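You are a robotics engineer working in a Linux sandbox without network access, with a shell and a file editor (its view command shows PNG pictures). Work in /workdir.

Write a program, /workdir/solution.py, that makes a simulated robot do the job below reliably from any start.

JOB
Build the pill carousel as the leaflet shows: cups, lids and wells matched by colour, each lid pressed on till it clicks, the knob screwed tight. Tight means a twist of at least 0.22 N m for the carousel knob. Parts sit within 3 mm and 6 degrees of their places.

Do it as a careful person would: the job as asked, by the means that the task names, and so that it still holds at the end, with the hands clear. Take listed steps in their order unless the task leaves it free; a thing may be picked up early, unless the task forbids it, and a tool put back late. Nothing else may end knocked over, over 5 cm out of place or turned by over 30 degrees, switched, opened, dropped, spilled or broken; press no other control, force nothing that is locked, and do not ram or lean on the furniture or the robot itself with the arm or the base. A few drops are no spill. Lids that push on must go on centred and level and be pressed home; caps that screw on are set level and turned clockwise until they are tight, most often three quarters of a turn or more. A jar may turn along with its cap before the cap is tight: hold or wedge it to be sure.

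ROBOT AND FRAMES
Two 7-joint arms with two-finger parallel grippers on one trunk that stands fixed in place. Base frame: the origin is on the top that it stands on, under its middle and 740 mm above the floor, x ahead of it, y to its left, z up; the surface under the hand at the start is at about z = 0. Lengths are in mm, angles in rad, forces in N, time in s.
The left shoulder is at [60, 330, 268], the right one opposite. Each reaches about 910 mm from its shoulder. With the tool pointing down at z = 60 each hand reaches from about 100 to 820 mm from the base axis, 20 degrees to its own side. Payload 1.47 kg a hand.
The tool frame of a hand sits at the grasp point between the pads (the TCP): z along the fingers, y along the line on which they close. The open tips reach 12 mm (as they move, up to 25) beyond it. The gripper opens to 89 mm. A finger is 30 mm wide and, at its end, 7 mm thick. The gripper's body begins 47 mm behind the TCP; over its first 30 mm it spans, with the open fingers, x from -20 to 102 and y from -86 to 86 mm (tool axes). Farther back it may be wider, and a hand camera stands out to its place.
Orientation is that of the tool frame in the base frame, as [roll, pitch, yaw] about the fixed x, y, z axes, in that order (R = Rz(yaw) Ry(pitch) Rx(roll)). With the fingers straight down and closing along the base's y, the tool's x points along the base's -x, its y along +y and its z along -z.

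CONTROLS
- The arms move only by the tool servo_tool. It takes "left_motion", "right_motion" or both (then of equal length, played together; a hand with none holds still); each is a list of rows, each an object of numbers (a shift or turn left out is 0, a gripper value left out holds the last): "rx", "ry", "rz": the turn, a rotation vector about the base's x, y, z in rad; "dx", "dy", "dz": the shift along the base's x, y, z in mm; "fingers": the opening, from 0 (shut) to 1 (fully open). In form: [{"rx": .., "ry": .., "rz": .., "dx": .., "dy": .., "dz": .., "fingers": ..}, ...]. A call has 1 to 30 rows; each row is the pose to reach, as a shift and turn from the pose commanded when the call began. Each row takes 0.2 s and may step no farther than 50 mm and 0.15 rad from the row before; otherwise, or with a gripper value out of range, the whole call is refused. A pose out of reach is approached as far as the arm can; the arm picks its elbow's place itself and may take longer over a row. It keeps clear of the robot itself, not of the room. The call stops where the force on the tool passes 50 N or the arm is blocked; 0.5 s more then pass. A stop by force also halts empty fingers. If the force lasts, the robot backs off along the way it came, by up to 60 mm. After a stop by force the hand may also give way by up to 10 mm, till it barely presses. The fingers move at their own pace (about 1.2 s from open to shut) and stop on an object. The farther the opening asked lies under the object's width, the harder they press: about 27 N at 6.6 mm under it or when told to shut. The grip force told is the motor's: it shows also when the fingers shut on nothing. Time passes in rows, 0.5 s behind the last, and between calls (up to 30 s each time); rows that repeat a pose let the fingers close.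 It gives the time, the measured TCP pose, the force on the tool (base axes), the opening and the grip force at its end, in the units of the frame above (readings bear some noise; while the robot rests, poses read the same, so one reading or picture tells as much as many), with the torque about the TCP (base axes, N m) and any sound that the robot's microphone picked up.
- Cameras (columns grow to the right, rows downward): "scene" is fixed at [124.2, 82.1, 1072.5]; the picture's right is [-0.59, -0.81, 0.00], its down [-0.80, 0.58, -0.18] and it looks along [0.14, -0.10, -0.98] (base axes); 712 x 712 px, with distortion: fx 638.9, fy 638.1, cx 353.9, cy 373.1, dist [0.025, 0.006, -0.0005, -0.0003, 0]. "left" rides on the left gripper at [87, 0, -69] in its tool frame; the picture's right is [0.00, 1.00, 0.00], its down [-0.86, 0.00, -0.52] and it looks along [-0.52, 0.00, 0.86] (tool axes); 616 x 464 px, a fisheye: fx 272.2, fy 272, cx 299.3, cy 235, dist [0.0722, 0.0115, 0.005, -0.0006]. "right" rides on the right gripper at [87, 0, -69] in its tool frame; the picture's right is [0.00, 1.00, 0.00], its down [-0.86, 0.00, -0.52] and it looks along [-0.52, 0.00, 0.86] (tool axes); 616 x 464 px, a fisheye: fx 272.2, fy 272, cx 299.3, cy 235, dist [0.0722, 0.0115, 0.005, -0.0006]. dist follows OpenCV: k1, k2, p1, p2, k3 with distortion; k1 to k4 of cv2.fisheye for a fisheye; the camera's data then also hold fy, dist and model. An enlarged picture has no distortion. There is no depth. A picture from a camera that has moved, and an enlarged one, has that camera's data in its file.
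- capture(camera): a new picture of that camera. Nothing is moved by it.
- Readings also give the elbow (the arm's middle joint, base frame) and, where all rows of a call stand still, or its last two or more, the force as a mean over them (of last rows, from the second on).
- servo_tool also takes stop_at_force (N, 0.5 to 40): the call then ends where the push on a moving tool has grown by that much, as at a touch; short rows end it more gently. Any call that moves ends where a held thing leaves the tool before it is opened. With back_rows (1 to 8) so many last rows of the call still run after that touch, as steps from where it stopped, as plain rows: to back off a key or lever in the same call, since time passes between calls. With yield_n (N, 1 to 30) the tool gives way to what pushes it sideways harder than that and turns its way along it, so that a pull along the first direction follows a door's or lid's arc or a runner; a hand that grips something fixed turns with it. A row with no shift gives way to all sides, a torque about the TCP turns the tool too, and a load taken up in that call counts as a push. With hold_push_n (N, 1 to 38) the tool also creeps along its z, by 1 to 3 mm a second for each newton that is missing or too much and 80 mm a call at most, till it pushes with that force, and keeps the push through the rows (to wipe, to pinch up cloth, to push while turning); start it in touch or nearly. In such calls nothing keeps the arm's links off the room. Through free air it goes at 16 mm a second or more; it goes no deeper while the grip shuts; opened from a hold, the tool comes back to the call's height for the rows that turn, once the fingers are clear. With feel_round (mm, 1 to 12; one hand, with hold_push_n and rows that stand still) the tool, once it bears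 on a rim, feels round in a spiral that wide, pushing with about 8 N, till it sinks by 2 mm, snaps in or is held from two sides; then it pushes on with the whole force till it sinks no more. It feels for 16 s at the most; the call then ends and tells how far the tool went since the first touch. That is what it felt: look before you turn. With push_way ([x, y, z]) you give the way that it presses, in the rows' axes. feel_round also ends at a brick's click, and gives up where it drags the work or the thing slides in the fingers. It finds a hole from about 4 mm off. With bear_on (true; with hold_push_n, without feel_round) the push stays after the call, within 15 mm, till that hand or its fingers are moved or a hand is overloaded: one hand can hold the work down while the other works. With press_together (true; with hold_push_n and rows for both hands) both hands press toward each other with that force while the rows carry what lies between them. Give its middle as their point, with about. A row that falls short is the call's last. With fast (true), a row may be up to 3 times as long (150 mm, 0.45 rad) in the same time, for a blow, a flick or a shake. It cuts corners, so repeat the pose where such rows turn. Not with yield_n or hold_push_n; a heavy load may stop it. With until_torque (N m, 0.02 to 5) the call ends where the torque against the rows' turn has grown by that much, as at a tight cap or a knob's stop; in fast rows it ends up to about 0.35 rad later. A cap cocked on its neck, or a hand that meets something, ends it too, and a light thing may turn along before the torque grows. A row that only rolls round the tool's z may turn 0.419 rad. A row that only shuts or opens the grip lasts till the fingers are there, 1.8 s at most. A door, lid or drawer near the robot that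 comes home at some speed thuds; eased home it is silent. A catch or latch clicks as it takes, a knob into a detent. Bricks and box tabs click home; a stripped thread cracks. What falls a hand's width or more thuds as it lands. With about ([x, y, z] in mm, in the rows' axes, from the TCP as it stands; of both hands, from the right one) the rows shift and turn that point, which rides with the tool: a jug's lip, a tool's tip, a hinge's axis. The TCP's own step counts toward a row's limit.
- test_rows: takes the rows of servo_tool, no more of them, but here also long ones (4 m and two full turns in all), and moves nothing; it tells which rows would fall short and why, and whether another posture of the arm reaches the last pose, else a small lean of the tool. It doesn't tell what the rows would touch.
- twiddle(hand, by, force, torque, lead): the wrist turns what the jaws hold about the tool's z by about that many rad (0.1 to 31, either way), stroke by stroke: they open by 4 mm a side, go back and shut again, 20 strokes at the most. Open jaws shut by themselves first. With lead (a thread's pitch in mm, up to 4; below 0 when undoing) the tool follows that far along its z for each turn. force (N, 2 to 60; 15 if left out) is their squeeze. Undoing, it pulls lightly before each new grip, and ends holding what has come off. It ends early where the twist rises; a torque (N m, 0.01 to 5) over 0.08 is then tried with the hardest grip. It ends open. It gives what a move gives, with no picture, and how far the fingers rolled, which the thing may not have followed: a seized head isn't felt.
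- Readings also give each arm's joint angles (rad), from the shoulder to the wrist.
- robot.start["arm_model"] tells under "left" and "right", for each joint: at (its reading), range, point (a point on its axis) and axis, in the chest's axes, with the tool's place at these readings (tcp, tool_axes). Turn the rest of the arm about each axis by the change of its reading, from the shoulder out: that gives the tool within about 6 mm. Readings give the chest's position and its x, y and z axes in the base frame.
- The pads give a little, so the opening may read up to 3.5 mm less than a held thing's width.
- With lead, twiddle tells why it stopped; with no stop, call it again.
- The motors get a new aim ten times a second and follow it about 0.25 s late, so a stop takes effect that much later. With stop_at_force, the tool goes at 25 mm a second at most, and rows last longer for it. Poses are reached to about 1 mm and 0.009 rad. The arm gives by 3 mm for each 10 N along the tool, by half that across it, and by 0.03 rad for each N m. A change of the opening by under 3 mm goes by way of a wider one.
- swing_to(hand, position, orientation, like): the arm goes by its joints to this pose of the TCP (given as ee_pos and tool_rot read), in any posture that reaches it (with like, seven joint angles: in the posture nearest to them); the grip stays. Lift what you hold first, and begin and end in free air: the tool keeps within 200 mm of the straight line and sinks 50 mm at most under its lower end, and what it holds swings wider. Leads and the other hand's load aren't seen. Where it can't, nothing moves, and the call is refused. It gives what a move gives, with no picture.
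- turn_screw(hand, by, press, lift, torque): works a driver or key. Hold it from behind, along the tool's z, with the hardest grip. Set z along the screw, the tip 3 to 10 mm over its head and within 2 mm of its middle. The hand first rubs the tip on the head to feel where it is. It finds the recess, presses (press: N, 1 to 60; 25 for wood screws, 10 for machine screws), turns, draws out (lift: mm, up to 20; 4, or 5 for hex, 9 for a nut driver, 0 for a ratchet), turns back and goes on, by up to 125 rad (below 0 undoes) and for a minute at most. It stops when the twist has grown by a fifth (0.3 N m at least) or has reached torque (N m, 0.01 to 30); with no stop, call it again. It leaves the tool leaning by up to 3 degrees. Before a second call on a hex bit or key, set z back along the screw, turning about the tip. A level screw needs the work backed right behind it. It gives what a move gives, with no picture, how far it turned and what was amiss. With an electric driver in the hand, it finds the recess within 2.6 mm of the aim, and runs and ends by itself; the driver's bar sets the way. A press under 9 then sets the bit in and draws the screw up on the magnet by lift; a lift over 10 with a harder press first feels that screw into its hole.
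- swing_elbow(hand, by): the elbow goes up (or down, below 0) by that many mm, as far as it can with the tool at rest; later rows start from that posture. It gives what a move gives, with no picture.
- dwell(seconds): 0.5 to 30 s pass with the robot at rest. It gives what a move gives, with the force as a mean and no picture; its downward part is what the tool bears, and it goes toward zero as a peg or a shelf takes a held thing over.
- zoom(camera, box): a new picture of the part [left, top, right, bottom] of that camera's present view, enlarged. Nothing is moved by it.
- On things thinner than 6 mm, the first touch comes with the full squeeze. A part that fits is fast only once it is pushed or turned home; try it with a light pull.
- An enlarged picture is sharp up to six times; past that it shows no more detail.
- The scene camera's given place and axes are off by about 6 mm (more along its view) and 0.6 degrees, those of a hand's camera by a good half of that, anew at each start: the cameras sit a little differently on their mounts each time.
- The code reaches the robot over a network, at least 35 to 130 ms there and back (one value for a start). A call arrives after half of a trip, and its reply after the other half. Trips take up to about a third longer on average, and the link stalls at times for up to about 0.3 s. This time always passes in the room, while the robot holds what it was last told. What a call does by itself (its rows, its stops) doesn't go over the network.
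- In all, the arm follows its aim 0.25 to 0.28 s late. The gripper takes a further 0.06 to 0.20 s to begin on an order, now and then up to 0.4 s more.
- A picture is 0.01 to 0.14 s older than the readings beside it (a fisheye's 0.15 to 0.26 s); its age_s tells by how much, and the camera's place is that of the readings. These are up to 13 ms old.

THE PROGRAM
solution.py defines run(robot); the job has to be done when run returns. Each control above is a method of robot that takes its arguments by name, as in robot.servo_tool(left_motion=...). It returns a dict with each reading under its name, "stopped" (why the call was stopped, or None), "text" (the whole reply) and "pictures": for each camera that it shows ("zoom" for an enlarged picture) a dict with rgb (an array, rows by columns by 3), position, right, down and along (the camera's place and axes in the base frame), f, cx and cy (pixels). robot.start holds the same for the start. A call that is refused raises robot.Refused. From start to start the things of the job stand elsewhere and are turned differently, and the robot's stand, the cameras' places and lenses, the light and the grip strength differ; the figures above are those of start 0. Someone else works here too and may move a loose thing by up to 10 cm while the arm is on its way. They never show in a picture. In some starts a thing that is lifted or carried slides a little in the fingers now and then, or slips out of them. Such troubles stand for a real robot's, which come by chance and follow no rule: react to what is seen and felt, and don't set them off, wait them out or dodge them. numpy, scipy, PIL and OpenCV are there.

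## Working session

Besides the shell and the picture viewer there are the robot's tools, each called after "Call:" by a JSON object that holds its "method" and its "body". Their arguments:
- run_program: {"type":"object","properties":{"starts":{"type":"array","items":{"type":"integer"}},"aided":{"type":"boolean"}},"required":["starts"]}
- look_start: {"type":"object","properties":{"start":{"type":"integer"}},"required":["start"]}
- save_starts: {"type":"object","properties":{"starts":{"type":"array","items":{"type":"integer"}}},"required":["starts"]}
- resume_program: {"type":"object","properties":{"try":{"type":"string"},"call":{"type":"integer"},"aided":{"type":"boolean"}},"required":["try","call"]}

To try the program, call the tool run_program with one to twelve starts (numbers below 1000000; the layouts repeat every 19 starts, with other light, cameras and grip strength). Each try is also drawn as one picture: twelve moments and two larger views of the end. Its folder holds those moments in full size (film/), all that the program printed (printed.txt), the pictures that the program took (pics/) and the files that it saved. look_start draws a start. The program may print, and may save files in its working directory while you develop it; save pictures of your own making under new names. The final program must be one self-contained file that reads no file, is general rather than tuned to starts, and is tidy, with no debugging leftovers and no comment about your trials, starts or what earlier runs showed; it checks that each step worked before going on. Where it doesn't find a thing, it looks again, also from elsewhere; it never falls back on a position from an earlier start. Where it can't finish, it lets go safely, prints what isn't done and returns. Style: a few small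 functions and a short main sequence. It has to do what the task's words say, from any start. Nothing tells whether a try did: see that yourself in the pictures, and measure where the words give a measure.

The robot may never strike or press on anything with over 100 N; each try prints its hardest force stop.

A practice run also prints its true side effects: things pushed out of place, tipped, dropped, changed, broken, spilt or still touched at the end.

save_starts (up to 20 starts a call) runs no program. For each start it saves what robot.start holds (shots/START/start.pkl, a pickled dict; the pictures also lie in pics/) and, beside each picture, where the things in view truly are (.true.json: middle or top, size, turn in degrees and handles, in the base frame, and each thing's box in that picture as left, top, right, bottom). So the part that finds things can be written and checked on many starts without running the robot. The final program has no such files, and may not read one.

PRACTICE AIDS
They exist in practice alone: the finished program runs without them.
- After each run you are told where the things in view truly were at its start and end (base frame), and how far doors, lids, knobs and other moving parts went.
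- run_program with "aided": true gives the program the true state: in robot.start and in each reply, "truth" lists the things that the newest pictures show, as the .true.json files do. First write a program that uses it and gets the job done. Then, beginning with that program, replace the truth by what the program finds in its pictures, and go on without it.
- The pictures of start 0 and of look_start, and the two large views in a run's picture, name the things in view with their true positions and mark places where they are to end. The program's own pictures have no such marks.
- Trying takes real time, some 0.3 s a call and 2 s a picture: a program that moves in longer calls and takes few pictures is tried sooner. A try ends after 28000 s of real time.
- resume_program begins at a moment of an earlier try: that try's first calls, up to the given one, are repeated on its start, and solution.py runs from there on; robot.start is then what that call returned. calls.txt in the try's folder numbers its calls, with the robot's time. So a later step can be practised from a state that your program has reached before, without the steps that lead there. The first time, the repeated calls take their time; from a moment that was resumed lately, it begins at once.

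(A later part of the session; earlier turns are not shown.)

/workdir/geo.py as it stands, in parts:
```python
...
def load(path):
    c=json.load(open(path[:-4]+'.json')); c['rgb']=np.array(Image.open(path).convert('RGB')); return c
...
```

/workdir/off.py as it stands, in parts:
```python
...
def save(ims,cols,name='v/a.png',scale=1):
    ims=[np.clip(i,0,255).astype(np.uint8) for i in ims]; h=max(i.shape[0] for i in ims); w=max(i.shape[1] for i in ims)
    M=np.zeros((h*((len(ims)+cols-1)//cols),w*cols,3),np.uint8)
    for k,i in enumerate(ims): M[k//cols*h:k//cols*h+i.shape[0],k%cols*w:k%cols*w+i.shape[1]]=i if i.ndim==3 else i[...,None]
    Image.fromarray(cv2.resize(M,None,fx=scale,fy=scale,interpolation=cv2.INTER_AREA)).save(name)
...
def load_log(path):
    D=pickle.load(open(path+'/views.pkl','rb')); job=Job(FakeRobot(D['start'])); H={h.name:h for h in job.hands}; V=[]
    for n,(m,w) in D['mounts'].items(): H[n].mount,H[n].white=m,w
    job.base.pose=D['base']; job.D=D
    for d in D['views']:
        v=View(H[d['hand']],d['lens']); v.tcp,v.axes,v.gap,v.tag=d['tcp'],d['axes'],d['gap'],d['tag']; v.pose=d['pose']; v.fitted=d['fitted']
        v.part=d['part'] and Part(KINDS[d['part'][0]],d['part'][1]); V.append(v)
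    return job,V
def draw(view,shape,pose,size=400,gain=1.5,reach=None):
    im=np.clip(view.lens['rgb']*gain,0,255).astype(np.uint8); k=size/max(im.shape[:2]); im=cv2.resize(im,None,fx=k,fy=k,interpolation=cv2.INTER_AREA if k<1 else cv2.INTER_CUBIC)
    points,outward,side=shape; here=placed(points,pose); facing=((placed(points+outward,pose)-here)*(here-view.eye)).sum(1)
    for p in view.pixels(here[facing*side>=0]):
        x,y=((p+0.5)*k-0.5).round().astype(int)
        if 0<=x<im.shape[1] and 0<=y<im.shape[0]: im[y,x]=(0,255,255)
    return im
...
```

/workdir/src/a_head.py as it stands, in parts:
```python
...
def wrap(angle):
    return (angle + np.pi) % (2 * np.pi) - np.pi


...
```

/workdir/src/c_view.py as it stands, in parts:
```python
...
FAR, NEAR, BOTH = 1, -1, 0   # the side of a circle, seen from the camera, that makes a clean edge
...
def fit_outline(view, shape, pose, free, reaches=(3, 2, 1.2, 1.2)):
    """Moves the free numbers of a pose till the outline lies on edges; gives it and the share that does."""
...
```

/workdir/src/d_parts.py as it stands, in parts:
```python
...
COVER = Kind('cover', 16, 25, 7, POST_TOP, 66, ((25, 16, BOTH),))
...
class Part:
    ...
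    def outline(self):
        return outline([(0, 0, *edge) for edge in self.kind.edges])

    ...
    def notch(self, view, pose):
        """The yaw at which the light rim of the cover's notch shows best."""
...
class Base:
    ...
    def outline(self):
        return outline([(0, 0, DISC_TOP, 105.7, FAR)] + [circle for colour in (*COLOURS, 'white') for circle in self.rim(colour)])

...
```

View /workdir/start0/pics/000_scene.png

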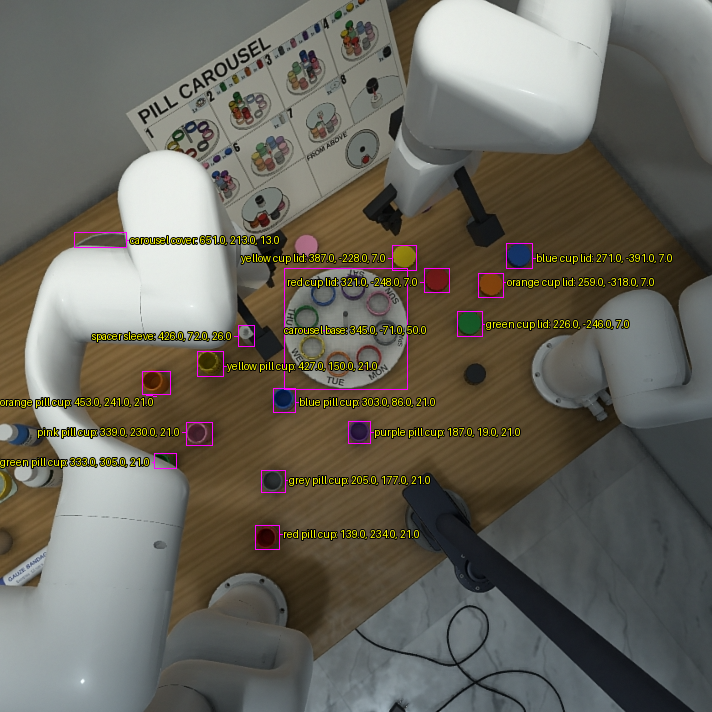

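```bash
cd /workdir; ls runs; ls runs/018_start3 | head -40; cat runs/018_start3/printed.txt | grep -v '^$' | cut -c1-220 | head -150; cat t8.py t6.py
```

```text
002_start11
003_start17
004_start10
005_start10
006_start10
007_start10
008_start10
009_start10
010_start10
011_start11
011_start7
012_start11
012_start12
012_start16
012_start17
012_start3
012_start4
013_start3
014_start3
015_start3
016_start3
017_start3
018_start11
018_start12
018_start3
018_start4
019_start11
020_start11
021_start11
022_start11
023_start11
024_start11
025_start11
026_start11
calls.txt
film
film.png
pics
printed.txt
solution.py
state_0.pkl
state_1.pkl
state_10.pkl
state_11.pkl
state_12.pkl
state_13.pkl
state_14.pkl
state_15.pkl
state_16.pkl
state_17.pkl
state_18.pkl
state_19.pkl
state_2.pkl
state_3.pkl
state_4.pkl
state_5.pkl
state_6.pkl
state_7.pkl
state_8.pkl
state_9.pkl
views.pkl
  mount right [ 4.4   0.34 -1.32 -5.21  8.68  2.75] [359.57 -63.     0.    -3.1    0.     0.  ] [0.87 0.9  0.83 0.89]
  mount left [-2.   -0.68 -2.17  2.92  8.84 -1.67] [359.42 -62.89   0.    -3.1    0.     0.  ] [0.87 0.88 0.81 0.85]
  found grc:0.46 yec:0.60 orc:0.56 rec:0.67 grc:0.76 pic:0.70 puc:0.62 blc:0.64 grl:0.83 yel:0.79 orl:0.68 rel:0.87 grl:0.75 pil:0.77 pul:0.83 bll:0.65 whs:0.72 whc:0.51 blk:0.73
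-- call 49 state 0
94 take the green cup left [452.91 267.13   0.     0.  ] (0.91, 0.43) tilt 0.00 gap 34.1 grip [-0.51  0.   44.7 ] across 0.7 None
     base [359.61 -63.2   -3.1 ] (0.79, 0.19) held (0.89, 9.0) [ 0.23  0.13 -0.1   0.    0.  ]
   > 104.8 servo_tool stopped in row 16 (left hand): the force on the tool changed by as much as was asked; the commanded pose now lies on the row's line, as far along as the tool got
     in [0.25 0.42 0.1 ] [0.1 0.  0.6] True
     seated [ 0.43  0.34 -0.12] (0.72, 0.34) 
-- call 67 state 1
121 take the yellow cup left [352.15  91.26   0.     0.  ] (0.99, 0.22) tilt -0.00 gap 34.0 grip [ 0.47 -0.   45.4 ] across 0.8 None
     base [359.6  -62.63  -3.1 ] (0.8, 0.19) held (0.96, 1.71) [ 0.43  0.02 -0.32  0.    0.  ]
     in [-0.56 -0.13 -0.2 ] [1.4 0.4 3.8] False
     seated [-0.94  0.6  -1.35] (0.78, 0.61) 
-- call 85 state 2
147 take the orange cup left [440.98 117.75   0.     0.  ] (0.86, 0.24) tilt 0.00 gap 34.1 grip [ 0.42 -0.   45.  ] across 0.5 None
     base [359.37 -63.1   -3.1 ] (0.74, 0.16) held (0.96, 1.8) [ 0.26  0.05 -0.16  0.    0.  ]
     in [-0.27 -0.27  0.1 ] [ 0.4 -0.2  4.8] False
     seated [-0.27  0.33  0.32] (0.74, 0.42) 
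-- call 103 state 3
180 take the red cup right [238.01 236.28   0.     0.  ] (0.87, 0.2) tilt -0.00 gap 33.9 grip [-0.11 -0.   45.2 ] across 0.4 None
     base [359.62 -62.93  -3.1 ] (0.71, 0.14) held (0.91, 1.87) [ 0.45  0.17 -0.07  0.    0.  ]
   > 191.5 servo_tool stopped in row 16 (right hand): the force on the tool changed by as much as was asked; the commanded pose now lies on the row's line, as far along as the tool got
     in [0.31 1.07 0.4 ] [-0.4 -1.2  0.8] True
     seated [-0.36 -0.01 -1.65] (0.74, 0.1) 
-- call 122 state 4
212 take the grey cup left [240.44 112.06   0.     0.  ] (0.88, 0.22) tilt -0.00 gap 33.5 grip [-0.89  0.   45.8 ] across 0.4 None
     base [359.63 -63.16  -3.1 ] (0.64, 0.46) held (0.69, 9.0) [ 0.   -0.03 -0.16  0.    0.  ]
   > 222.7 servo_tool stopped in row 16 (left hand): the force on the tool changed by as much as was asked; the commanded pose now lies on the row's line, as far along as the tool got
     in [ 0.34  0.25 -0.  ] [-0.4  0.3  0.8] True
     seated [0.3  0.1  0.08] (0.77, 0.11) 
-- call 141 state 5
238 take the pink cup left [412.82 189.19   0.     0.  ] (0.88, 0.34) tilt 0.00 gap 34.1 grip [ 0.42 -0.   44.9 ] across 1.3 None
     base [359.35 -62.82  -3.1 ] (0.62, 0.31) held (0.85, 1.64) [ 0.44  0.07 -0.38  0.    0.  ]
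   > 251.1 servo_tool stopped in row 16 (left hand): the force on the tool changed by as much as was asked; the commanded pose now lies on the row's line, as far along as the tool got
     in [-0.13 -0.03 -0.1 ] [1.2 0.  1.2] True
     seated [-0.75  0.7  -1.62] (0.7, 0.22) 
-- call 159 state 6
267 take the purple cup left [172.97 -27.5    0.     0.  ] (0.86, 0.29) tilt -0.00 gap 33.6 grip [-0.01  0.   45.7 ] across 0.2 None
     base [359.39 -63.    -3.1 ] (0.62, 0.28) held (0.94, 9.0) [ 0.41  0.02 -0.37  0.    0.  ]
   > 278.3 servo_tool stopped in row 16 (left hand): the force on the tool changed by as much as was asked; the commanded pose now lies on the row's line, as far along as the tool got
     in [-0.12  0.21 -0.2 ] [0.  0.4 0.1] True
     seated [-0.1   0.22  0.47] (0.7, 0.13) 
-- call 177 state 7
294 take the blue cup left [330.84 152.21   0.     0.  ] (0.91, 0.29) tilt -0.00 gap 33.3 grip [-0.02 -0.   45.1 ] across 0.5 None
     base [359.51 -62.64  -3.1 ] (0.62, 0.44) held (0.93, 1.84) [ 0.66 -0.04 -0.34  0.    0.  ]
     in [ 0.5  -0.33  0.1 ] [-0.9  0.1  3.7] False
     seated [ 0.35 -0.03  0.19] (0.72, 0.16) 
-- call 195 state 8
324 take the green lid left [ 186.98 -170.94    0.      0.  ] (0.78, 0.33) tilt -0.00 gap 40.3 grip [-0.37  0.   26.1 ] across 1.1 None
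     cup off [0.08 0.08]
     base [359.83 -62.56  -3.1 ] (0.6, 0.35) held (0.77, 1.74) [ 0.3  -0.02 -0.14  0.    0.  ]
   > 336.6 servo_tool heard: snap
     in [-0.02 -1.08 -0.3 ] [0.4 0.9 8.7] False
     seated [ 0.13 -0.89  0.48] (0.84, 0.22) 
-- call 213 state 9
359 take the yellow lid right [ 515.59 -240.08    0.      0.  ] (0.9, 0.15) tilt 0.00 gap 40.2 grip [ 0.2  0.  26.6] across 0.7 None
  swing right [ 0.85 -0.01 -0.    2.21 -0.    0.94 -2.07] [ 0.48 -0.01  0.36  2.21  0.    0.94 -2.08] 1 None
     cup off [-0.13 -0.08]
     base [359.6  -62.65  -3.1 ] (0.62, 0.33) held (0.87, 1.99) [0.01 0.02 0.1  0.   0.  ]
   > 371.6 servo_tool heard: snap
     in [ 0.58  0.43 -0.4 ] [-0.5 -1.5  7.5] False
     seated [-0.26  0.21  0.5 ] (0.77, 0.19) 
-- call 232 state 10
390 take the orange lid right [ 377.46 -388.52    0.      0.  ] (0.86, 0.27) tilt 0.00 gap 40.3 grip [ 0.13  0.   27.1 ] across 0.9 None
     cup off [-0.6  -0.25]
     base [359.53 -62.39  -3.1 ] (0.6, 0.14) held (0.76, 1.85) [0.11 0.13 0.37 0.   0.  ]
   > 401.1 servo_tool heard: snap
     in [1.07 0.75 0.  ] [-2.1 -3.4  9.8] False
     seated [0.17 0.3  0.15] (0.71, 0.33) 
-- call 250 state 11
418 take the red lid right [ 312.18 -209.68    0.      0.  ] (0.78, 0.19) tilt -0.00 gap 40.5 grip [-0.41  0.   27.2 ] across 0.3 None
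     cup off [0.09 0.15]
     base [359.44 -62.23  -3.1 ] (0.63, 0.14) held (0.69, 1.95) [ 0.29  0.17 -0.15  0.    0.  ]
   > 430.3 servo_tool heard: snap
     in [ 0.09  0.98 -0.3 ] [-1.3 -3.3 11.3] False
     seated [-0.11  0.36 -0.17] (0.74, 0.17) 
-- call 268 state 12
449 take the grey lid right [ 470.05 -366.12    0.      0.  ] (0.73, 0.11) tilt 0.00 gap 40.6 grip [ 0.45  0.   25.7 ] across 0.6 None
     cup off [0.32 0.09]
     base [359.43 -62.69  -3.1 ] (0.57, 0.32) held (0.84, 1.97) [0.12 0.07 0.17 0.   0.  ]
   > 460.0 servo_tool heard: snap
     in [ 0.4   0.02 -0.1 ] [-3.  -3.4 11.6] False
     seated [ 0.83 -0.83  1.2 ] (0.62, 0.12) 
-- call 286 state 13
478 take the pink lid right [ 421.41 -242.71    0.      0.  ] (0.89, 0.15) tilt -0.00 gap 39.8 grip [ 0.04  0.   27.6 ] across 0.2 None
     cup off [0.03 0.32]
     base [359.28 -62.57  -3.1 ] (0.57, 0.24) held (0.82, 1.75) [ 0.54  0.05 -0.07  0.    0.  ]
   > 488.8 servo_tool heard: snap
     in [ 0.73  0.09 -0.2 ] [-1.5 -3.3  9.8] False
     seated [0.82 0.22 1.38] (0.68, 0.24) 
-- call 304 state 14
509 take the purple lid left [ 231.34 -287.12    0.      0.  ] (0.83, 0.29) tilt -0.00 gap 40.2 grip [ 1.12 -0.   26.4 ] across 0.6 None
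     cup off [-0.67  0.23]
     base [359.96 -62.61  -3.11] (0.55, 0.2) held (0.88, 1.94) [-0.03  0.01  0.29  0.    0.  ]
   > 521.0 servo_tool heard: snap
     in [ 0.36 -0.96 -0.2 ] [-1.4  1.7  7.1] False
     seated [0.13 0.02 0.44] (0.81, 0.13) 
-- call 323 state 15
550 take the blue lid right [ 118.21 -438.98    0.      0.  ] (0.87, 0.17) tilt -0.45 gap 40.3 grip [10.14 -0.   28.85] across 0.0 [ 230. -557.    0.    0.    0.    0.]
   > 559.0 servo_tool stopped in row 7 (right hand): the force on the tool changed by as much as was asked; the commanded pose now lies on the row's line, as far along as the tool got
575 take the blue lid right [ 229.41 -556.38    0.     -4.71] (0.96, 0.26) tilt -0.00 gap 40.4 grip [-0.96 -0.   26.3 ] across 0.6 None
     cup off [0.11 0.02]
     base [359.89 -62.67  -3.1 ] (0.6, 0.16) held (0.98, 1.95) [ 0.63  0.06 -0.13  0.    0.  ]
   > 588.1 servo_tool heard: snap
     in [ 0.77  0.61 -0.1 ] [-2.8 -2.7  8.8] False
     seated [ 0.41  0.02 -0.29] (0.8, 0.26) 
-- call 355 state 16
626 take the white sleeve right [98.12 44.67  0.    0.  ] (0.97, 0.49) tilt -0.25 gap 23.8 grip [13.68 -0.   56.37] across 0.6 [180.  43.   0.   0.   0.   0.]
   > 633.1 servo_tool stopped in row 8 (right hand): the force on the tool changed by as much as was asked; the commanded pose now lies on the row's line, as far along as the tool got
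647 take the white sleeve right [180.04  44.41   0.     0.  ] (0.87, 0.52) tilt -0.00 gap 23.1 grip [-0.37  0.   54.  ] across 0.5 None
     base [359.58 -62.75  -3.1 ] (0.56, 0.15) held (0.85, 1.49) [-0.46  0.19  0.08  0.    0.  ]
   > 656.8 servo_tool stopped in row 9 (right hand): the force on the tool changed by as much as was asked; the commanded pose now lies on the row's line, as far along as the tool got
     in [ 0.21  0.2  75.1 ] [-0.5  0.9  0.1] True
   > 668.9 servo_tool the right tool went since the first touch: [0.5, -2.1, -0.1]
   > 668.9 servo_tool stopped in row 9 (right hand): it sank and bears again, or is held from two sides; the commanded pose is now the measured one
     felt [ 0.91 -1.8  -0.2 ] [ 0.7 -1.   0.5]
   > 670.0 servo_tool stopped in row 1 (right hand): the force on the tool changed by as much as was asked; the commanded pose now lies on the row's line, as far along as the tool got
     in [ 0.1  0.  -0.2] [-0.1 -0.2  0.6] True
     seated [-0.6  -0.08 -0.58] (0.7, 0.45) 
-- call 388 state 17
692 take the white cover left [643.2  156.07   0.     1.15] (1.0, 0.03) tilt -0.00 gap 31.6 grip [ 0.46 -0.   32.2 ] across 0.2 None
     base [360.94 -64.56  -3.11] (0.44, 0.83) held (0.6, 9.0) [ 1.37 -1.73 -1.93  0.    0.  ]
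     in [ 0.22 -0.17 -0.1 ] [-0.1 -1.   2.5] False
     seated [-0.76 -0.27 -2.14] (0.88, 0.38) notch 0.6
-- call 410 state 18
735 take the black knob right [ 259.6  -379.86    0.      0.  ] (0.91, 0.11) tilt -0.25 gap 33.7 grip [ 6.62 -0.   32.88] across 0.7 [ 330. -382.    0.    0.    0.    0.]
   > 743.4 servo_tool stopped in row 8 (right hand): the force on the tool changed by as much as was asked; the commanded pose now lies on the row's line, as far along as the tool got
757 take the black knob right [ 330.39 -382.08    0.      0.  ] (0.86, 0.1) tilt -0.00 gap 33.6 grip [-0.9 -0.  29. ] across 0.1 None
     base [361.1  -64.42  -3.1 ] (0.47, 0.77) held (0.86, 1.82) [-0.32  0.05 -0.28  0.    0.  ]
   > 766.1 servo_tool stopped in row 10 (right hand): the force on the tool changed by as much as was asked; the commanded pose now lies on the row's line, as far along as the tool got
     in [ 0.35 -0.18  0.4 ] [-2.   2.3  0.7] True
-- call 438 state 19
                                                                                                                                                                                                                            
from off import *
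import collections
S=collections.defaultdict(list)
for s in (3,4,11,12):
    job,V=load_log(f'runs/018_start{s}'); parts=list(job.loose); W=[v for v in V if v.tag=='base']; T=geo.truth(s)
    for n,p in enumerate(parts[:18]):
        for tag,v in ('there',[v for v in W if v.fitted==n+1][0]),('absent',[v for v in W if v.fitted==n][-1]):
            job.base.fitted=parts[:v.fitted]; job.base.pose=v.pose; job.base.pose=job.base.locate(v); seat=job.base.seat(p)
            sh=outline([(0,0,*e) for e in p.kind.edges if e[0]>5])
            pose,share=fit_outline(v,sh,seat,[0,1,2]); S[p.kind.name,tag].append(np.r_[share,p.colour_error([v],seat[:3]),abs(pose-seat)[:2].max(),(pose-seat)[2]])
            if p.kind is COVER and tag=='there': print(s,'notch seated',np.degrees(wrap(p.notch(v,seat)-seat[3])))
    for v in V:
        if v.tag in('take','held') and v.part.kind is COVER:
            pose=v.part.locate(v,v.pose,(0,1) if v.tag=='take' else (0,1,2))
            print(s,v.tag,round(v.tcp[2]),[round(float(np.degrees(wrap(v.part.notch(v,pose+np.r_[0,0,dz,0,0,0])-(np.radians(T['carousel cover']['yaw']+22.5) if v.tag=='take' else v.pose[3])))),1) for dz in (-2,0,2)])
for k,r in S.items(): print(k,np.min(r,0),np.median(r,0),np.max(r,0))
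from off import *
import collections,time
job,views,base=calibrated(7); job.base=base; job.room=Room(views,[]); find_parts(views,job.loose,[base],job.table_grid()); job.room=Room(views,[base,*job.loose])
job.robot=KinRobot(job.robot.start)
for h in job.hands: h.rest=posture(h,h.shoulder*(1,1,0)+345*heading(-h.side*0.4)+335*UP,pointing_down(np.pi-h.side*0.4))
part=job.loose[15]; print(part,part.pose,job.room.right)
for p in job.loose[:15]: p.pose=None
hand=job.hands[0]; R=[]
for tilt in (0,-0.25,0.25,-0.45,0.45,-0.6,0.6,-0.75,0.75):
  for yaw in np.radians(np.arange(0,360,7.5)):
    for sw in np.arange(-1.6,1.61,0.2):
        position,axes=grasp_pose(part.kind,part.pose[:3],yaw,tilt)
        Q=[posture(hand,np.r_[position[:2],z],axes,sw) for z in (position[2],100,HOVER)]
        if Q[0] is None or Q[1] is None: continue
        r=[]
        for q in Q:
            if q is None: r+=[-99,-99]; continue
            b=hand.balls(q,54); b[:33,3]+=8; r+=[job.room.clearance(b[6:],part),ball_distance(b[27:],b[:12])+8]
        R.append((min(r[:4]),min(r),tilt,np.degrees(yaw),sw,np.round(r),Q[0]))
for key in (0,1):
    R.sort(key=lambda r:-r[key])
    for r in R[:7]: print('%.1f %.1f %.2f %.0f %.1f'%r[:5],*r[5:])
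    print()
save([show_room(job.room)],1)
```

```bash
cd /workdir; for r in 023 024 025 026; do echo == $r; grep -v '^ *$' runs/${r}_start11/printed.txt | cut -c1-260 | head -24; done; cat exp.py | head -40; cat t7.py; python - <<'E'
import pickle
S=pickle.load(open('runs/018_start3/state_9.pkl','rb')); print(S['reply'].keys()); print(S['reply']['text'])
E
```

```text
== 023
Traceback (most recent call last):
  File "solution.py", line 1063, in run
    away = hold_base(job, hand.other)
  File "solution.py", line 994, in hold_base
    raise Trouble(f'the {hand.name} hand has no room to hold the base')
<run_path>.Trouble: the right hand has no room to hold the base
== 024
  hold [(np.float64(-8.8), 2)] [386.62 -62.75  40.34] [ 1.97  0.18 -1.89  2.32  0.84  1.26  0.84]
   > 850.0 servo_tool stopped in row 2 (right hand): the force on the tool changed by as much as was asked; the commanded pose now lies on the row's line, as far along as the tool got
  holding [ 2.48 -4.05  0.96] [-3.6 -6.  14.8]
calls 427
2.00 mean 0.01 sd 0.03 33.7 [350.8  34.2 123.9] [5.4 1.  0.1] [-2.9 -5.3 14.8]
3.40 mean 0.03 sd 0.02 33.7 [350.5  33.9 123.4] [ 1.7 -2.4 -0.1] [-1.5 -5.1 13.3]
3.50 mean 0.06 sd 0.03 33.7 [350.4  34.  123.4] [ 2.1 -1.9  0.2] [-1.9 -4.2 13.7]
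3.60 mean 0.06 sd 0.02 33.7 [350.4  34.  123.4] [ 0.2 -0.3  0. ] [-1.2 -3.4 13.8]
3.70 mean 0.08 sd 0.03 33.7 [350.3  34.1 123.4] [-0.2  0.7 -0.3] [-0.1 -4.7 13.4]
3.80 mean 0.13 sd 0.04 33.7 [350.3  34.2 123.4] [1.2 0.4 0.3] [-0.8 -5.4 15.1]
3.90 mean 0.15 sd 0.06 33.7 [350.2  34.3 123.4] [0.2 1.5 0. ] [ 0.  -5.3 15.3]
4.00 mean 0.13 sd 0.07 34.2 [350.3  34.9 123.4] [1.2 2.7 0.5] [-0.2 -4.7 15.6]
4.10 mean 0.11 sd 0.07 34.2 [349.8  34.4 123.4] [ 0.1 -0.8  0.4] [-0.8 -5.4 15.1]
4.20 mean 0.11 sd 0.07 33.7 [350.1  34.8 123.4] [0.3 0.  0.2] [ 0.2 -4.5 15.8]
4.30 mean 0.03 sd 0.07 33.7 [350.1  34.7 123.5] [-0.5  3.4  1. ] [-0.5 -4.8 14.7]
4.40 mean 0.18 sd 0.12 33.1 [349.9  34.7 123.4] [-2.   1.2  3.5] [ 0.1 -5.  13.9]
4.50 mean 0.19 sd 0.07 33.1 [350.1  35.  123.4] [1.9 1.9 0.3] [ 0.7 -4.9 13.9]
4.60 mean 0.19 sd 0.05 33.4 [349.6  34.9 123.4] [-4.2 -0.2  1.6] [ 0.2 -4.9 14.3]
4.70 mean 0.16 sd 0.05 34.2 [350.7  35.2 123.4] [1.3 3.9 0. ] [-0.2 -5.  14.1]
4.80 mean 0.09 sd 0.09 33.8 [350.   34.9 123.4] [-3.   2.5  2. ] [ 1.  -4.8 13.3]
== 025
   > 888.3 twiddle fingers rolled: 3.56
   > 888.3 twiddle strokes: 4
   > 888.3 twiddle stopped: the twist at the wrist rose to the torque asked for
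0.1 20 50.3 [350.5  34.5 124.2] 0.1 [-4.3 -2.1 13.1]
   > 902.0 twiddle fingers rolled: 0.017
   > 902.0 twiddle strokes: 2
   > 902.0 twiddle stopped: the twist at the wrist rose to the torque asked for
0.15 20 50.3 [350.5  34.5 124.5] 0.0 [-3.5 -1.1 14.6]
   > 916.0 twiddle fingers rolled: 0.017
   > 916.0 twiddle strokes: 2
   > 916.0 twiddle stopped: the twist at the wrist rose to the torque asked for
0.2 20 50.3 [350.5  34.6 124.7] 0.0 [-3.  -2.2 13.2]
   > 929.8 twiddle fingers rolled: 0.017
   > 929.8 twiddle strokes: 2
   > 929.8 twiddle stopped: the twist at the wrist rose to the torque asked for
0.25 20 50.3 [350.7  34.6 124.8] 0.0 [-3.6 -1.  12.6]
   > 943.6 twiddle fingers rolled: 0.017
   > 943.6 twiddle strokes: 2
   > 943.6 twiddle stopped: the twist at the wrist rose to the torque asked for
0.3 20 50.3 [350.7  34.6 125.1] 0.0 [-3.8 -2.9 16.9]
   > 958.6 twiddle fingers rolled: 0.017
   > 958.6 twiddle strokes: 2
   > 958.6 twiddle stopped: the twist at the wrist rose to the torque asked for
0.3 60 50.3 [350.8  34.4 125.6] 0.1 [-2.3 -2.1 13.5]
== 026
   > 1002.2 twiddle fingers rolled: 0.995
   > 1002.2 twiddle strokes: 1
0.6 60 50.2 [351.2  34.8 126.9] 0.0 [-2.7 -1.4 14.9]
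[ 0.05 -0.1   0.06  0.05 -0.09 -0.1  -0.05 -0.01 -0.06 -0.06  0.   -0.02]
   > 1035.6 twiddle fingers rolled: 0.995
   > 1035.6 twiddle strokes: 2
0.7 60 49.9 [351.4  35.1 126.8] 0.1 [-2.3 -2.2 16.3]
[ 0.04  0.   -0.01 -0.02 -0.03  0.   -0.02 -0.02 -0.01 -0.02 -0.04  0.  ]
   > 1069.8 twiddle fingers rolled: 0.995
   > 1069.8 twiddle strokes: 2
0.85 60 50.9 [350.6  35.1 126.3] 0.1 [-2.5 -0.8 16.3]
[-0.05 -0.04 -0.04 -0.06 -0.04 -0.05 -0.04 -0.03 -0.02 -0.01 -0.01 -0.01]
   > 1103.6 twiddle fingers rolled: 0.995
   > 1103.6 twiddle strokes: 2
1.0 60 50.5 [350.9  34.7 126.9] 0.0 [-2.3 -1.8 15. ]
[-0.04  0.02  0.   -0.03  0.02  0.05 -0.02 -0.02  0.02  0.06  0.03 -0.03]
   > 1127.7 twiddle fingers rolled: 0.995
   > 1127.7 twiddle strokes: 1
1.3 60 51.0 [351.2  34.7 126.4] 0.2 [-1.2 -2.4 15. ]
[-0.08  0.13  0.1   0.    0.14  0.14  0.1   0.2   0.14  0.02  0.08  0.12]
   > 1160.5 twiddle fingers rolled: 0.995
   > 1160.5 twiddle strokes: 1
2 60 50.9 [351.3  34.7 127.2] 0.0 [-1.4 -0.9 14.4]
[-0.03  0.06 -0.09  0.06  0.1   0.01  0.14  0.14 -0.1  -0.06  0.   -0.06]
def shot(b,h,P,rad):
    c=b.robot.capture(camera=h)['pictures'][h]
    u=project(c,np.array(P,float)); s=c['f']*rad/np.linalg.norm(np.array(P)-c['position'])
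    return b.robot.zoom(camera=h,box=[max(0,int(u[0]-s)),max(0,int(u[1]-s)),min(616,int(u[0]+s)),min(464,int(u[1]+s))])['pictures']['zoom']
def swing(b,h,pos,yaw,sw=0.):
    d=np.array(pos)-SH[h]; az=np.arctan2(d[1],d[0]); q7=SG[h]*((az+sw-yaw)%(2*np.pi)-np.pi); q7=np.clip(q7,-3,3)
    qs=ik(h,np.array(pos,float),down(yaw).as_matrix(),q7); q=min(qs,key=lambda q:abs(q[2])+abs(q[0]-SG[h]*az))
    try:
        r=b.call('swing_to',hand=h,position=[float(x) for x in pos],orientation=down(yaw).as_euler('xyz').tolist(),like=q.tolist())
        if sw: print('swing',q,np.array(r[h+'_joint angles']),r['time'],r['stopped'])
        return True
    except b.robot.Refused as e: print('refused',pos,yaw,q,e)
def at(b,h,xy,z,yaw,**k): return b.move(h,[xy[0],xy[1],z],down(yaw),**k)
def pick(b,h,xy,z,yaw,w,top=160,sw=0):
    swing(b,h,[xy[0],xy[1],top],yaw,sw); at(b,h,xy,z+30,yaw,f=w+14,hold=3); at(b,h,xy,z,yaw,hold=1,step=10)
    b.move(h,f=0,tag='grip'); at(b,h,xy,top,yaw)
def roll(b,h,a,step=0.4,**k):
    n=int(np.ceil(abs(a)/step)); z=b.rot(h).as_matrix()[:,2]
    return b.call('servo_tool',**{h+'_motion':[dict(zip(('rx','ry','rz'),(z*a*i/n).tolist())) for i in range(1,n+1)]},**k)
def run(robot):
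    b=B(robot); h='right'
    c=np.array([277.4,-39.4]); K="right joints allow a turn about the tool's z of"
    at(b,h,c,125,b.rot(h).as_euler('xyz')[2]+np.pi,hold=1)
    for s in range(6):
        a=-2.6-b.r['right_joint angles'][6]
        roll(b,h,a); print(np.array(b.r['right_joint angles']),b.r['time'],b.r['right_tool_rot'])
        b.move(h,f=0,tag='grip'); b.move(h,hold=4,hold_push_n=5,tag='push')
        for i in range(4):
            r=roll(b,h,1.25,step=0.25,hold_push_n=5,until_torque=0.15); b.show(h,'roll')
            if r['stopped']: break
        if r['stopped']: break
        b.move(h,f=50)
    print(np.array(b.r['right_joint angles']))
    shot(b,h,b.pos(h)-[0,0,25],45)
from off import *
job=state('018_start4',4); job.robot=KinRobot(job.robot.start); job.robot.r=dict(job.reply,text='',stopped=None)
part=job.loose[0]; part.pose=np.r_[255,299,0,0,0,0.]
hand,q,spot=choose_carry(job,part); print(hand.name,q,spot,[ (h.name,min([w[0] for w in approaches(h,part,part.pose).values()],default=None)) for h in job.hands])
hand.travel(q); part.pose=None; hand.held,hand.grip=part,np.r_[0,0,45.4,0]; job.robot.r['right_finger_gap']=33.; job.reply=job.robot.r
ways=approaches(hand,part,job.base.seat(part)); goal=min(ways.values(), key=lambda way: way[0] + 0.5 * abs(way[1][6] - hand.joints[6]))[1]
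start=hand.joints; out,back=hand.tucked(start),hand.tucked(goal); print(goal,out,back)
for a,b in ((start,goal),(start,out),(out,goal),(out,back),(back,goal),(start,back)):
    r=[]
    for q in np.linspace(a,b,12):
        balls=hand.balls(q); balls[:33,3]+=8
        r.append([job.room.clearance(balls[6:]),ball_distance(balls[27:],balls[:12])+8,ball_distance(balls,hand.other.balls(hand.other.rest))-5,job.room.clearance(hand.load_balls(q))])
    print(np.min(r,0),np.argmin(r,0))
save([show_room(job.room)],1)
dict_keys(['stopped', 'text', 'time', 'left_ee_pos', 'left_tool_rot', 'left_wrist_force', 'left_mean force', 'left_wrist_torque', 'left_finger_gap', 'left_grasp_force', 'left_joint angles', 'left_elbow', 'right_ee_pos', 'right_tool_rot', 'right_wrist_force', 'right_mean force', 'right_wrist_torque', 'right_finger_gap', 'right_grasp_force', 'right_joint angles', 'right_elbow', 'chest position', 'chest axes'])
time: 341.2
left_ee_pos: [403.6, -12.6, 173.8]
left_tool_rot: [3.142, -0.003, -0.484]
left_wrist_force: [0.0, 1.1, -0.8]
left_mean force: [0.06, -0.06, 0.07]
left_wrist_torque: [0.03, -0.02, 0.04]
left_finger_gap: 53.2
left_grasp_force: 0.1
left_joint angles: [0.778, 0.108, 0.005, 2.075, -0.002, 0.956, 0.302]
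left_elbow: [119.5, 272.3, 554.7]
right_ee_pos: [344.8, -525.0, 335.4]
right_tool_rot: [-3.134, -0.002, -0.604]
right_wrist_force: [0.1, -0.4, -1.0]
right_mean force: [-0.02, -0.21, -0.18]
right_wrist_torque: [-0.02, 0.05, 0.0]
right_finger_gap: 46.7
right_grasp_force: 0.1
right_joint angles: [-0.546, -0.454, -0.047, 2.168, -0.014, 1.426, 0.017]
right_elbow: [-9.6, -292.0, 553.3]
chest position: [-0.1, -0.0, 268.0]
chest axes: [[1.0, 0.0, 0.0], [0.0, 1.0, 0.0], [0.0, 0.0, 1.0]]
```

```bash
cd /workdir; grep -h -E "AGAIN|TROUBLE|heard|search" runs/01[1-8]_start*/printed.txt | grep -v snap | cut -c1-200; grep -B8 -A8 -h "thud" runs/01[1-8]_start*/printed.txt | cut -c1-250 | head -60
```

```text
TROUBLE the right camera does not find the base
TROUBLE the base is not in sight
TROUBLE the green cup is not in the fingers
TROUBLE the white sleeve does not go home
AGAIN the grey cup is not where it was
  search found the grey cup [256. 298.   0.   0.   0.   0.] 1 0.6326711090192835
AGAIN the right arm has no clear way
   > 580.7 servo_tool heard: thud
AGAIN the purple lid is not in the fingers
  search found the purple lid [ 386. -210.    0.    0.    0.    0.] 1 0.6903963555150993
548 take the pink lid right [ 439.09 -117.98    0.      0.  ] (0.93, 0.18) tilt 0.00 gap 40.0 grip [ 1.07 -0.   26.4 ] across 0.2 None
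     cup off [ 0.15 -0.05]
     base [381.76  35.83   3.12] (0.45, 0.26) held (0.79, 1.69) [ 0.54 -0.1  -0.14  0.    0.  ]
   > 559.9 servo_tool heard: snap
     in [ 0.36  0.74 -0.41] [-1.8 -2.2 12.2] False
     seated [0.27 0.25 0.39] (0.71, 0.15) 
-- call 339 state 14
578 take the purple lid right [ 378.26 -210.23    0.      0.  ] (0.83, 0.23) tilt -0.00 gap 40.4 grip [-1.08  0.   26.7 ] across 0.0 None
   > 580.7 servo_tool heard: thud
   > 580.7 servo_tool stopped in row 8 (right hand): the held thing left the tool; the commanded pose is now the measured one
AGAIN the purple lid is not in the fingers
  search found the purple lid [ 386. -210.    0.    0.    0.    0.] 1 0.6903963555150993
594 take the purple lid right [ 385.09 -209.65    0.      0.  ] (0.84, 0.23) tilt -0.00 gap 40.4 grip [ 0.49  0.   26.7 ] across 0.3 None
     cup off [-0.78  0.65]
     base [381.66  36.4    3.12] (0.45, 0.2) held (0.87, 1.73) [ 0.22 -0.03 -0.01  0.    0.  ]
   > 606.2 servo_tool heard: snap
     in [ 0.6  0.7 -0.5] [-1.1 -1.   7.4] False
```

```bash
cd /workdir; export OMP_NUM_THREADS=1; cat > t9.py <<'E'
from off import *
ims=[]
for s in (3,4,11,12):
    job,V=load_log(f'runs/018_start{s}'); parts=list(job.loose)
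    for v in V:
        if v.tag=='held' and v.part.kind is COVER:
            for edges in ([(25,16,BOTH)],[(25,16,BOTH),(2,92,BOTH)],[(25,16,BOTH),(2,92,FAR),(0,92,NEAR)],[(25,16,BOTH),(3,92,FAR),(0,92,NEAR)]):
                sh=outline([(0,0,*e) for e in edges])
                for free in ([0,1,2],[0,1,2,4,5]):
                    pose,share=fit_outline(v,sh,v.pose,free)
                    print(s,len(edges),round(share,2),(pose-v.pose)[:3]@v.axes,np.degrees(np.r_[pose[4:],0]@v.axes)[:2],'notch',round(np.degrees(wrap(v.part.notch(v,pose)-v.pose[3])),1))
            ims.append(draw(v,sh,pose,500))
    W=[v for v in V if v.tag=='base' and v.fitted==18][-1]
    job.base.fitted=parts[:18]
    ims.append(draw(W,job.base.outline(),job.base.pose,500))
save(ims,4)
E
python t9.py
```

```text
3 1 0.6 [ 1.37 -1.73 -1.93] [0. 0.] notch 46.1
3 1 0.82 [ 0.82 -3.11 -1.92] [ 4.9  -0.34] notch 100.6
3 2 0.83 [ 0.96 -0.2  -2.46] [0. 0.] notch 0.6
3 2 0.87 [ 1.09 -0.06 -2.43] [ 0.13 -0.32] notch 0.6
3 3 0.83 [ 0.96 -0.2  -2.46] [0. 0.] notch 0.6
3 3 0.87 [ 1.09 -0.06 -2.43] [ 0.13 -0.32] notch 0.6
3 3 0.84 [ 0.91 -0.21 -1.53] [0. 0.] notch 63.1
3 3 0.84 [ 0.91 -0.1  -1.55] [ 0.11 -0.03] notch 63.1
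4 1 0.95 [-1.4  -0.07  1.4 ] [0. 0.] notch 66.0
4 1 1.0 [-4.06 -0.17  3.15] [-0.   -1.34] notch 67.0
4 2 0.71 [ 1.38  0.01 -2.44] [0. 0.] notch 0.5
4 2 0.72 [ 1.51  0.08 -2.35] [ 0.08 -0.28] notch 66.0
4 3 0.71 [ 1.38  0.01 -2.44] [0. 0.] notch 0.5
4 3 0.72 [ 1.51  0.08 -2.35] [ 0.08 -0.28] notch 66.0
4 3 0.77 [ 1.39  0.02 -1.43] [0. 0.] notch 65.5
4 3 0.77 [ 1.42  0.11 -1.4 ] [ 0.1  -0.12] notch 65.5
11 1 0.77 [-0.44 -0.29  1.27] [0. 0.] notch -1.8
11 1 0.86 [-1.95 -0.69  2.48] [ 1.03 -0.31] notch -2.3
11 2 0.59 [ 0.98  1.5  -0.52] [0. 0.] notch -1.8
11 2 0.57 [ 1.91 -0.5  -0.67] [-1.18 -0.31] notch -1.8
11 3 0.55 [ 0.98  1.43 -0.46] [0. 0.] notch -1.8
11 3 0.57 [ 1.92 -0.53 -0.69] [-1.2  -0.26] notch -1.8
11 3 0.51 [0.84 1.66 0.36] [0. 0.] notch -1.8
11 3 0.62 [ 1.67 -0.51 -0.24] [-1.17  0.44] notch -1.8
12 1 0.75 [-3.89  0.3   3.19] [0. 0.] notch 0.5
12 1 0.85 [-9.45 -0.16  6.89] [ 0.54 -3.08] notch 45.5
12 2 0.58 [ 0.83  0.16 -2.41] [0. 0.] notch 1.0
12 2 0.59 [ 1.37  0.1  -0.71] [-1.12 -0.81] notch -0.0
12 3 0.58 [ 0.83  0.16 -2.41] [0. 0.] notch 1.0
12 3 0.59 [ 1.37  0.1  -0.71] [-1.12 -0.81] notch -0.0
12 3 0.57 [ 0.83  0.15 -1.41] [0. 0.] notch -0.0
12 3 0.6 [ 1.   -0.33 -0.41] [-1.34  0.2 ] notch 0.5
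```

View /workdir/v/a.png

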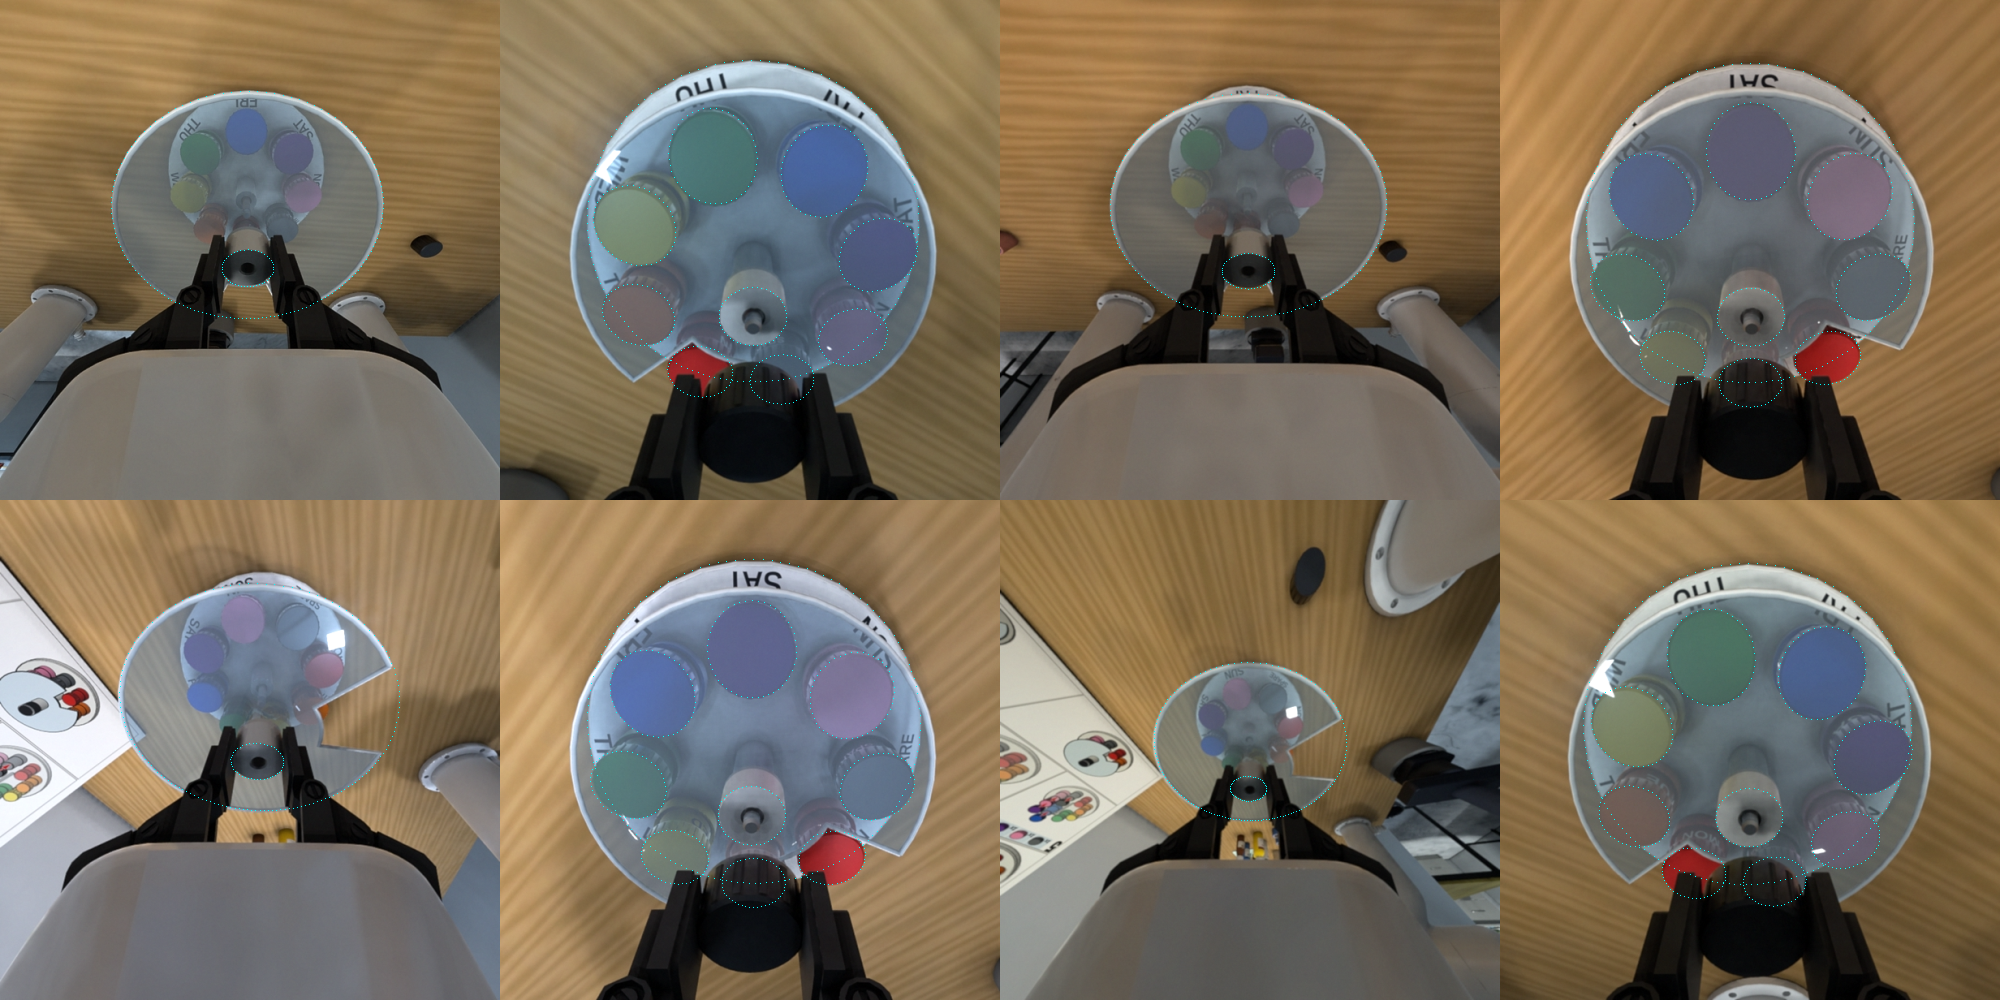

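```bash
cd /workdir; export OMP_NUM_THREADS=1; cat > t9.py <<'E'
from off import *
import collections
S=collections.defaultdict(list); ims=[]
for s in (3,4,11,12):
    job,V=load_log(f'runs/018_start{s}'); parts=list(job.loose)
    for v in V:
        if v.tag=='held':
            sh=v.part.outline() if v.part.kind is not COVER else outline([(0,0,25,16,BOTH),(0,0,4.5,92,FAR)])
            pose,share=fit_outline(v,sh,v.pose,[0,1,2,4,5])
            S[v.part.kind.name].append(np.r_[share,(pose-v.pose)[:3]@v.axes,np.degrees(np.r_[pose[4:],0]@v.axes)[:2]])
            if s==4 and v.part.colour in('green','grey','white','black'): ims.append(draw(v,sh,pose,400))
np.set_printoptions(precision=2,suppress=True)
for k,r in S.items(): print(k,len(r),'\n  min',np.min(r,0),'\n  med',np.median(r,0),'\n  max',np.max(r,0))
save(ims,4)
E
python t9.py
```

```text
cup 32 
  min [  0.53  -0.3   -0.51 -17.47  -4.63 -26.2 ] 
  med [ 0.89  0.39  0.13 -0.81 -0.02 -2.14] 
  max [1.   7.92 0.99 0.07 1.9  0.6 ]
lid 32 
  min [ 0.62 -2.45 -0.25 -3.68 -0.46 -3.12] 
  med [ 0.78 -0.39  0.1   0.46  0.04 -0.54] 
  max [0.98 3.91 0.55 2.58 2.87 5.26]
sleeve 4 
  min [ 0.95 -0.93 -0.15  0.79 -0.34  0.3 ] 
  med [ 0.99 -0.63  0.18  0.84  0.02  0.8 ] 
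  max [ 1.   -0.11  0.36  0.95  0.36  0.97]
cover 4 
  min [ 0.61  0.71 -0.27 -0.08 -0.68 -0.04] 
  med [ 0.71  1.07  0.   -0.03  0.06  0.22] 
  max [0.79 1.39 0.23 0.26 0.16 1.15]
knob 4 
  min [ 0.85 -1.37 -0.47 -0.41 -0.28 -3.96] 
  med [ 0.93 -0.2  -0.16 -0.17  0.2  -0.97] 
  max [1.   0.62 0.18 0.69 3.73 0.3 ]
```

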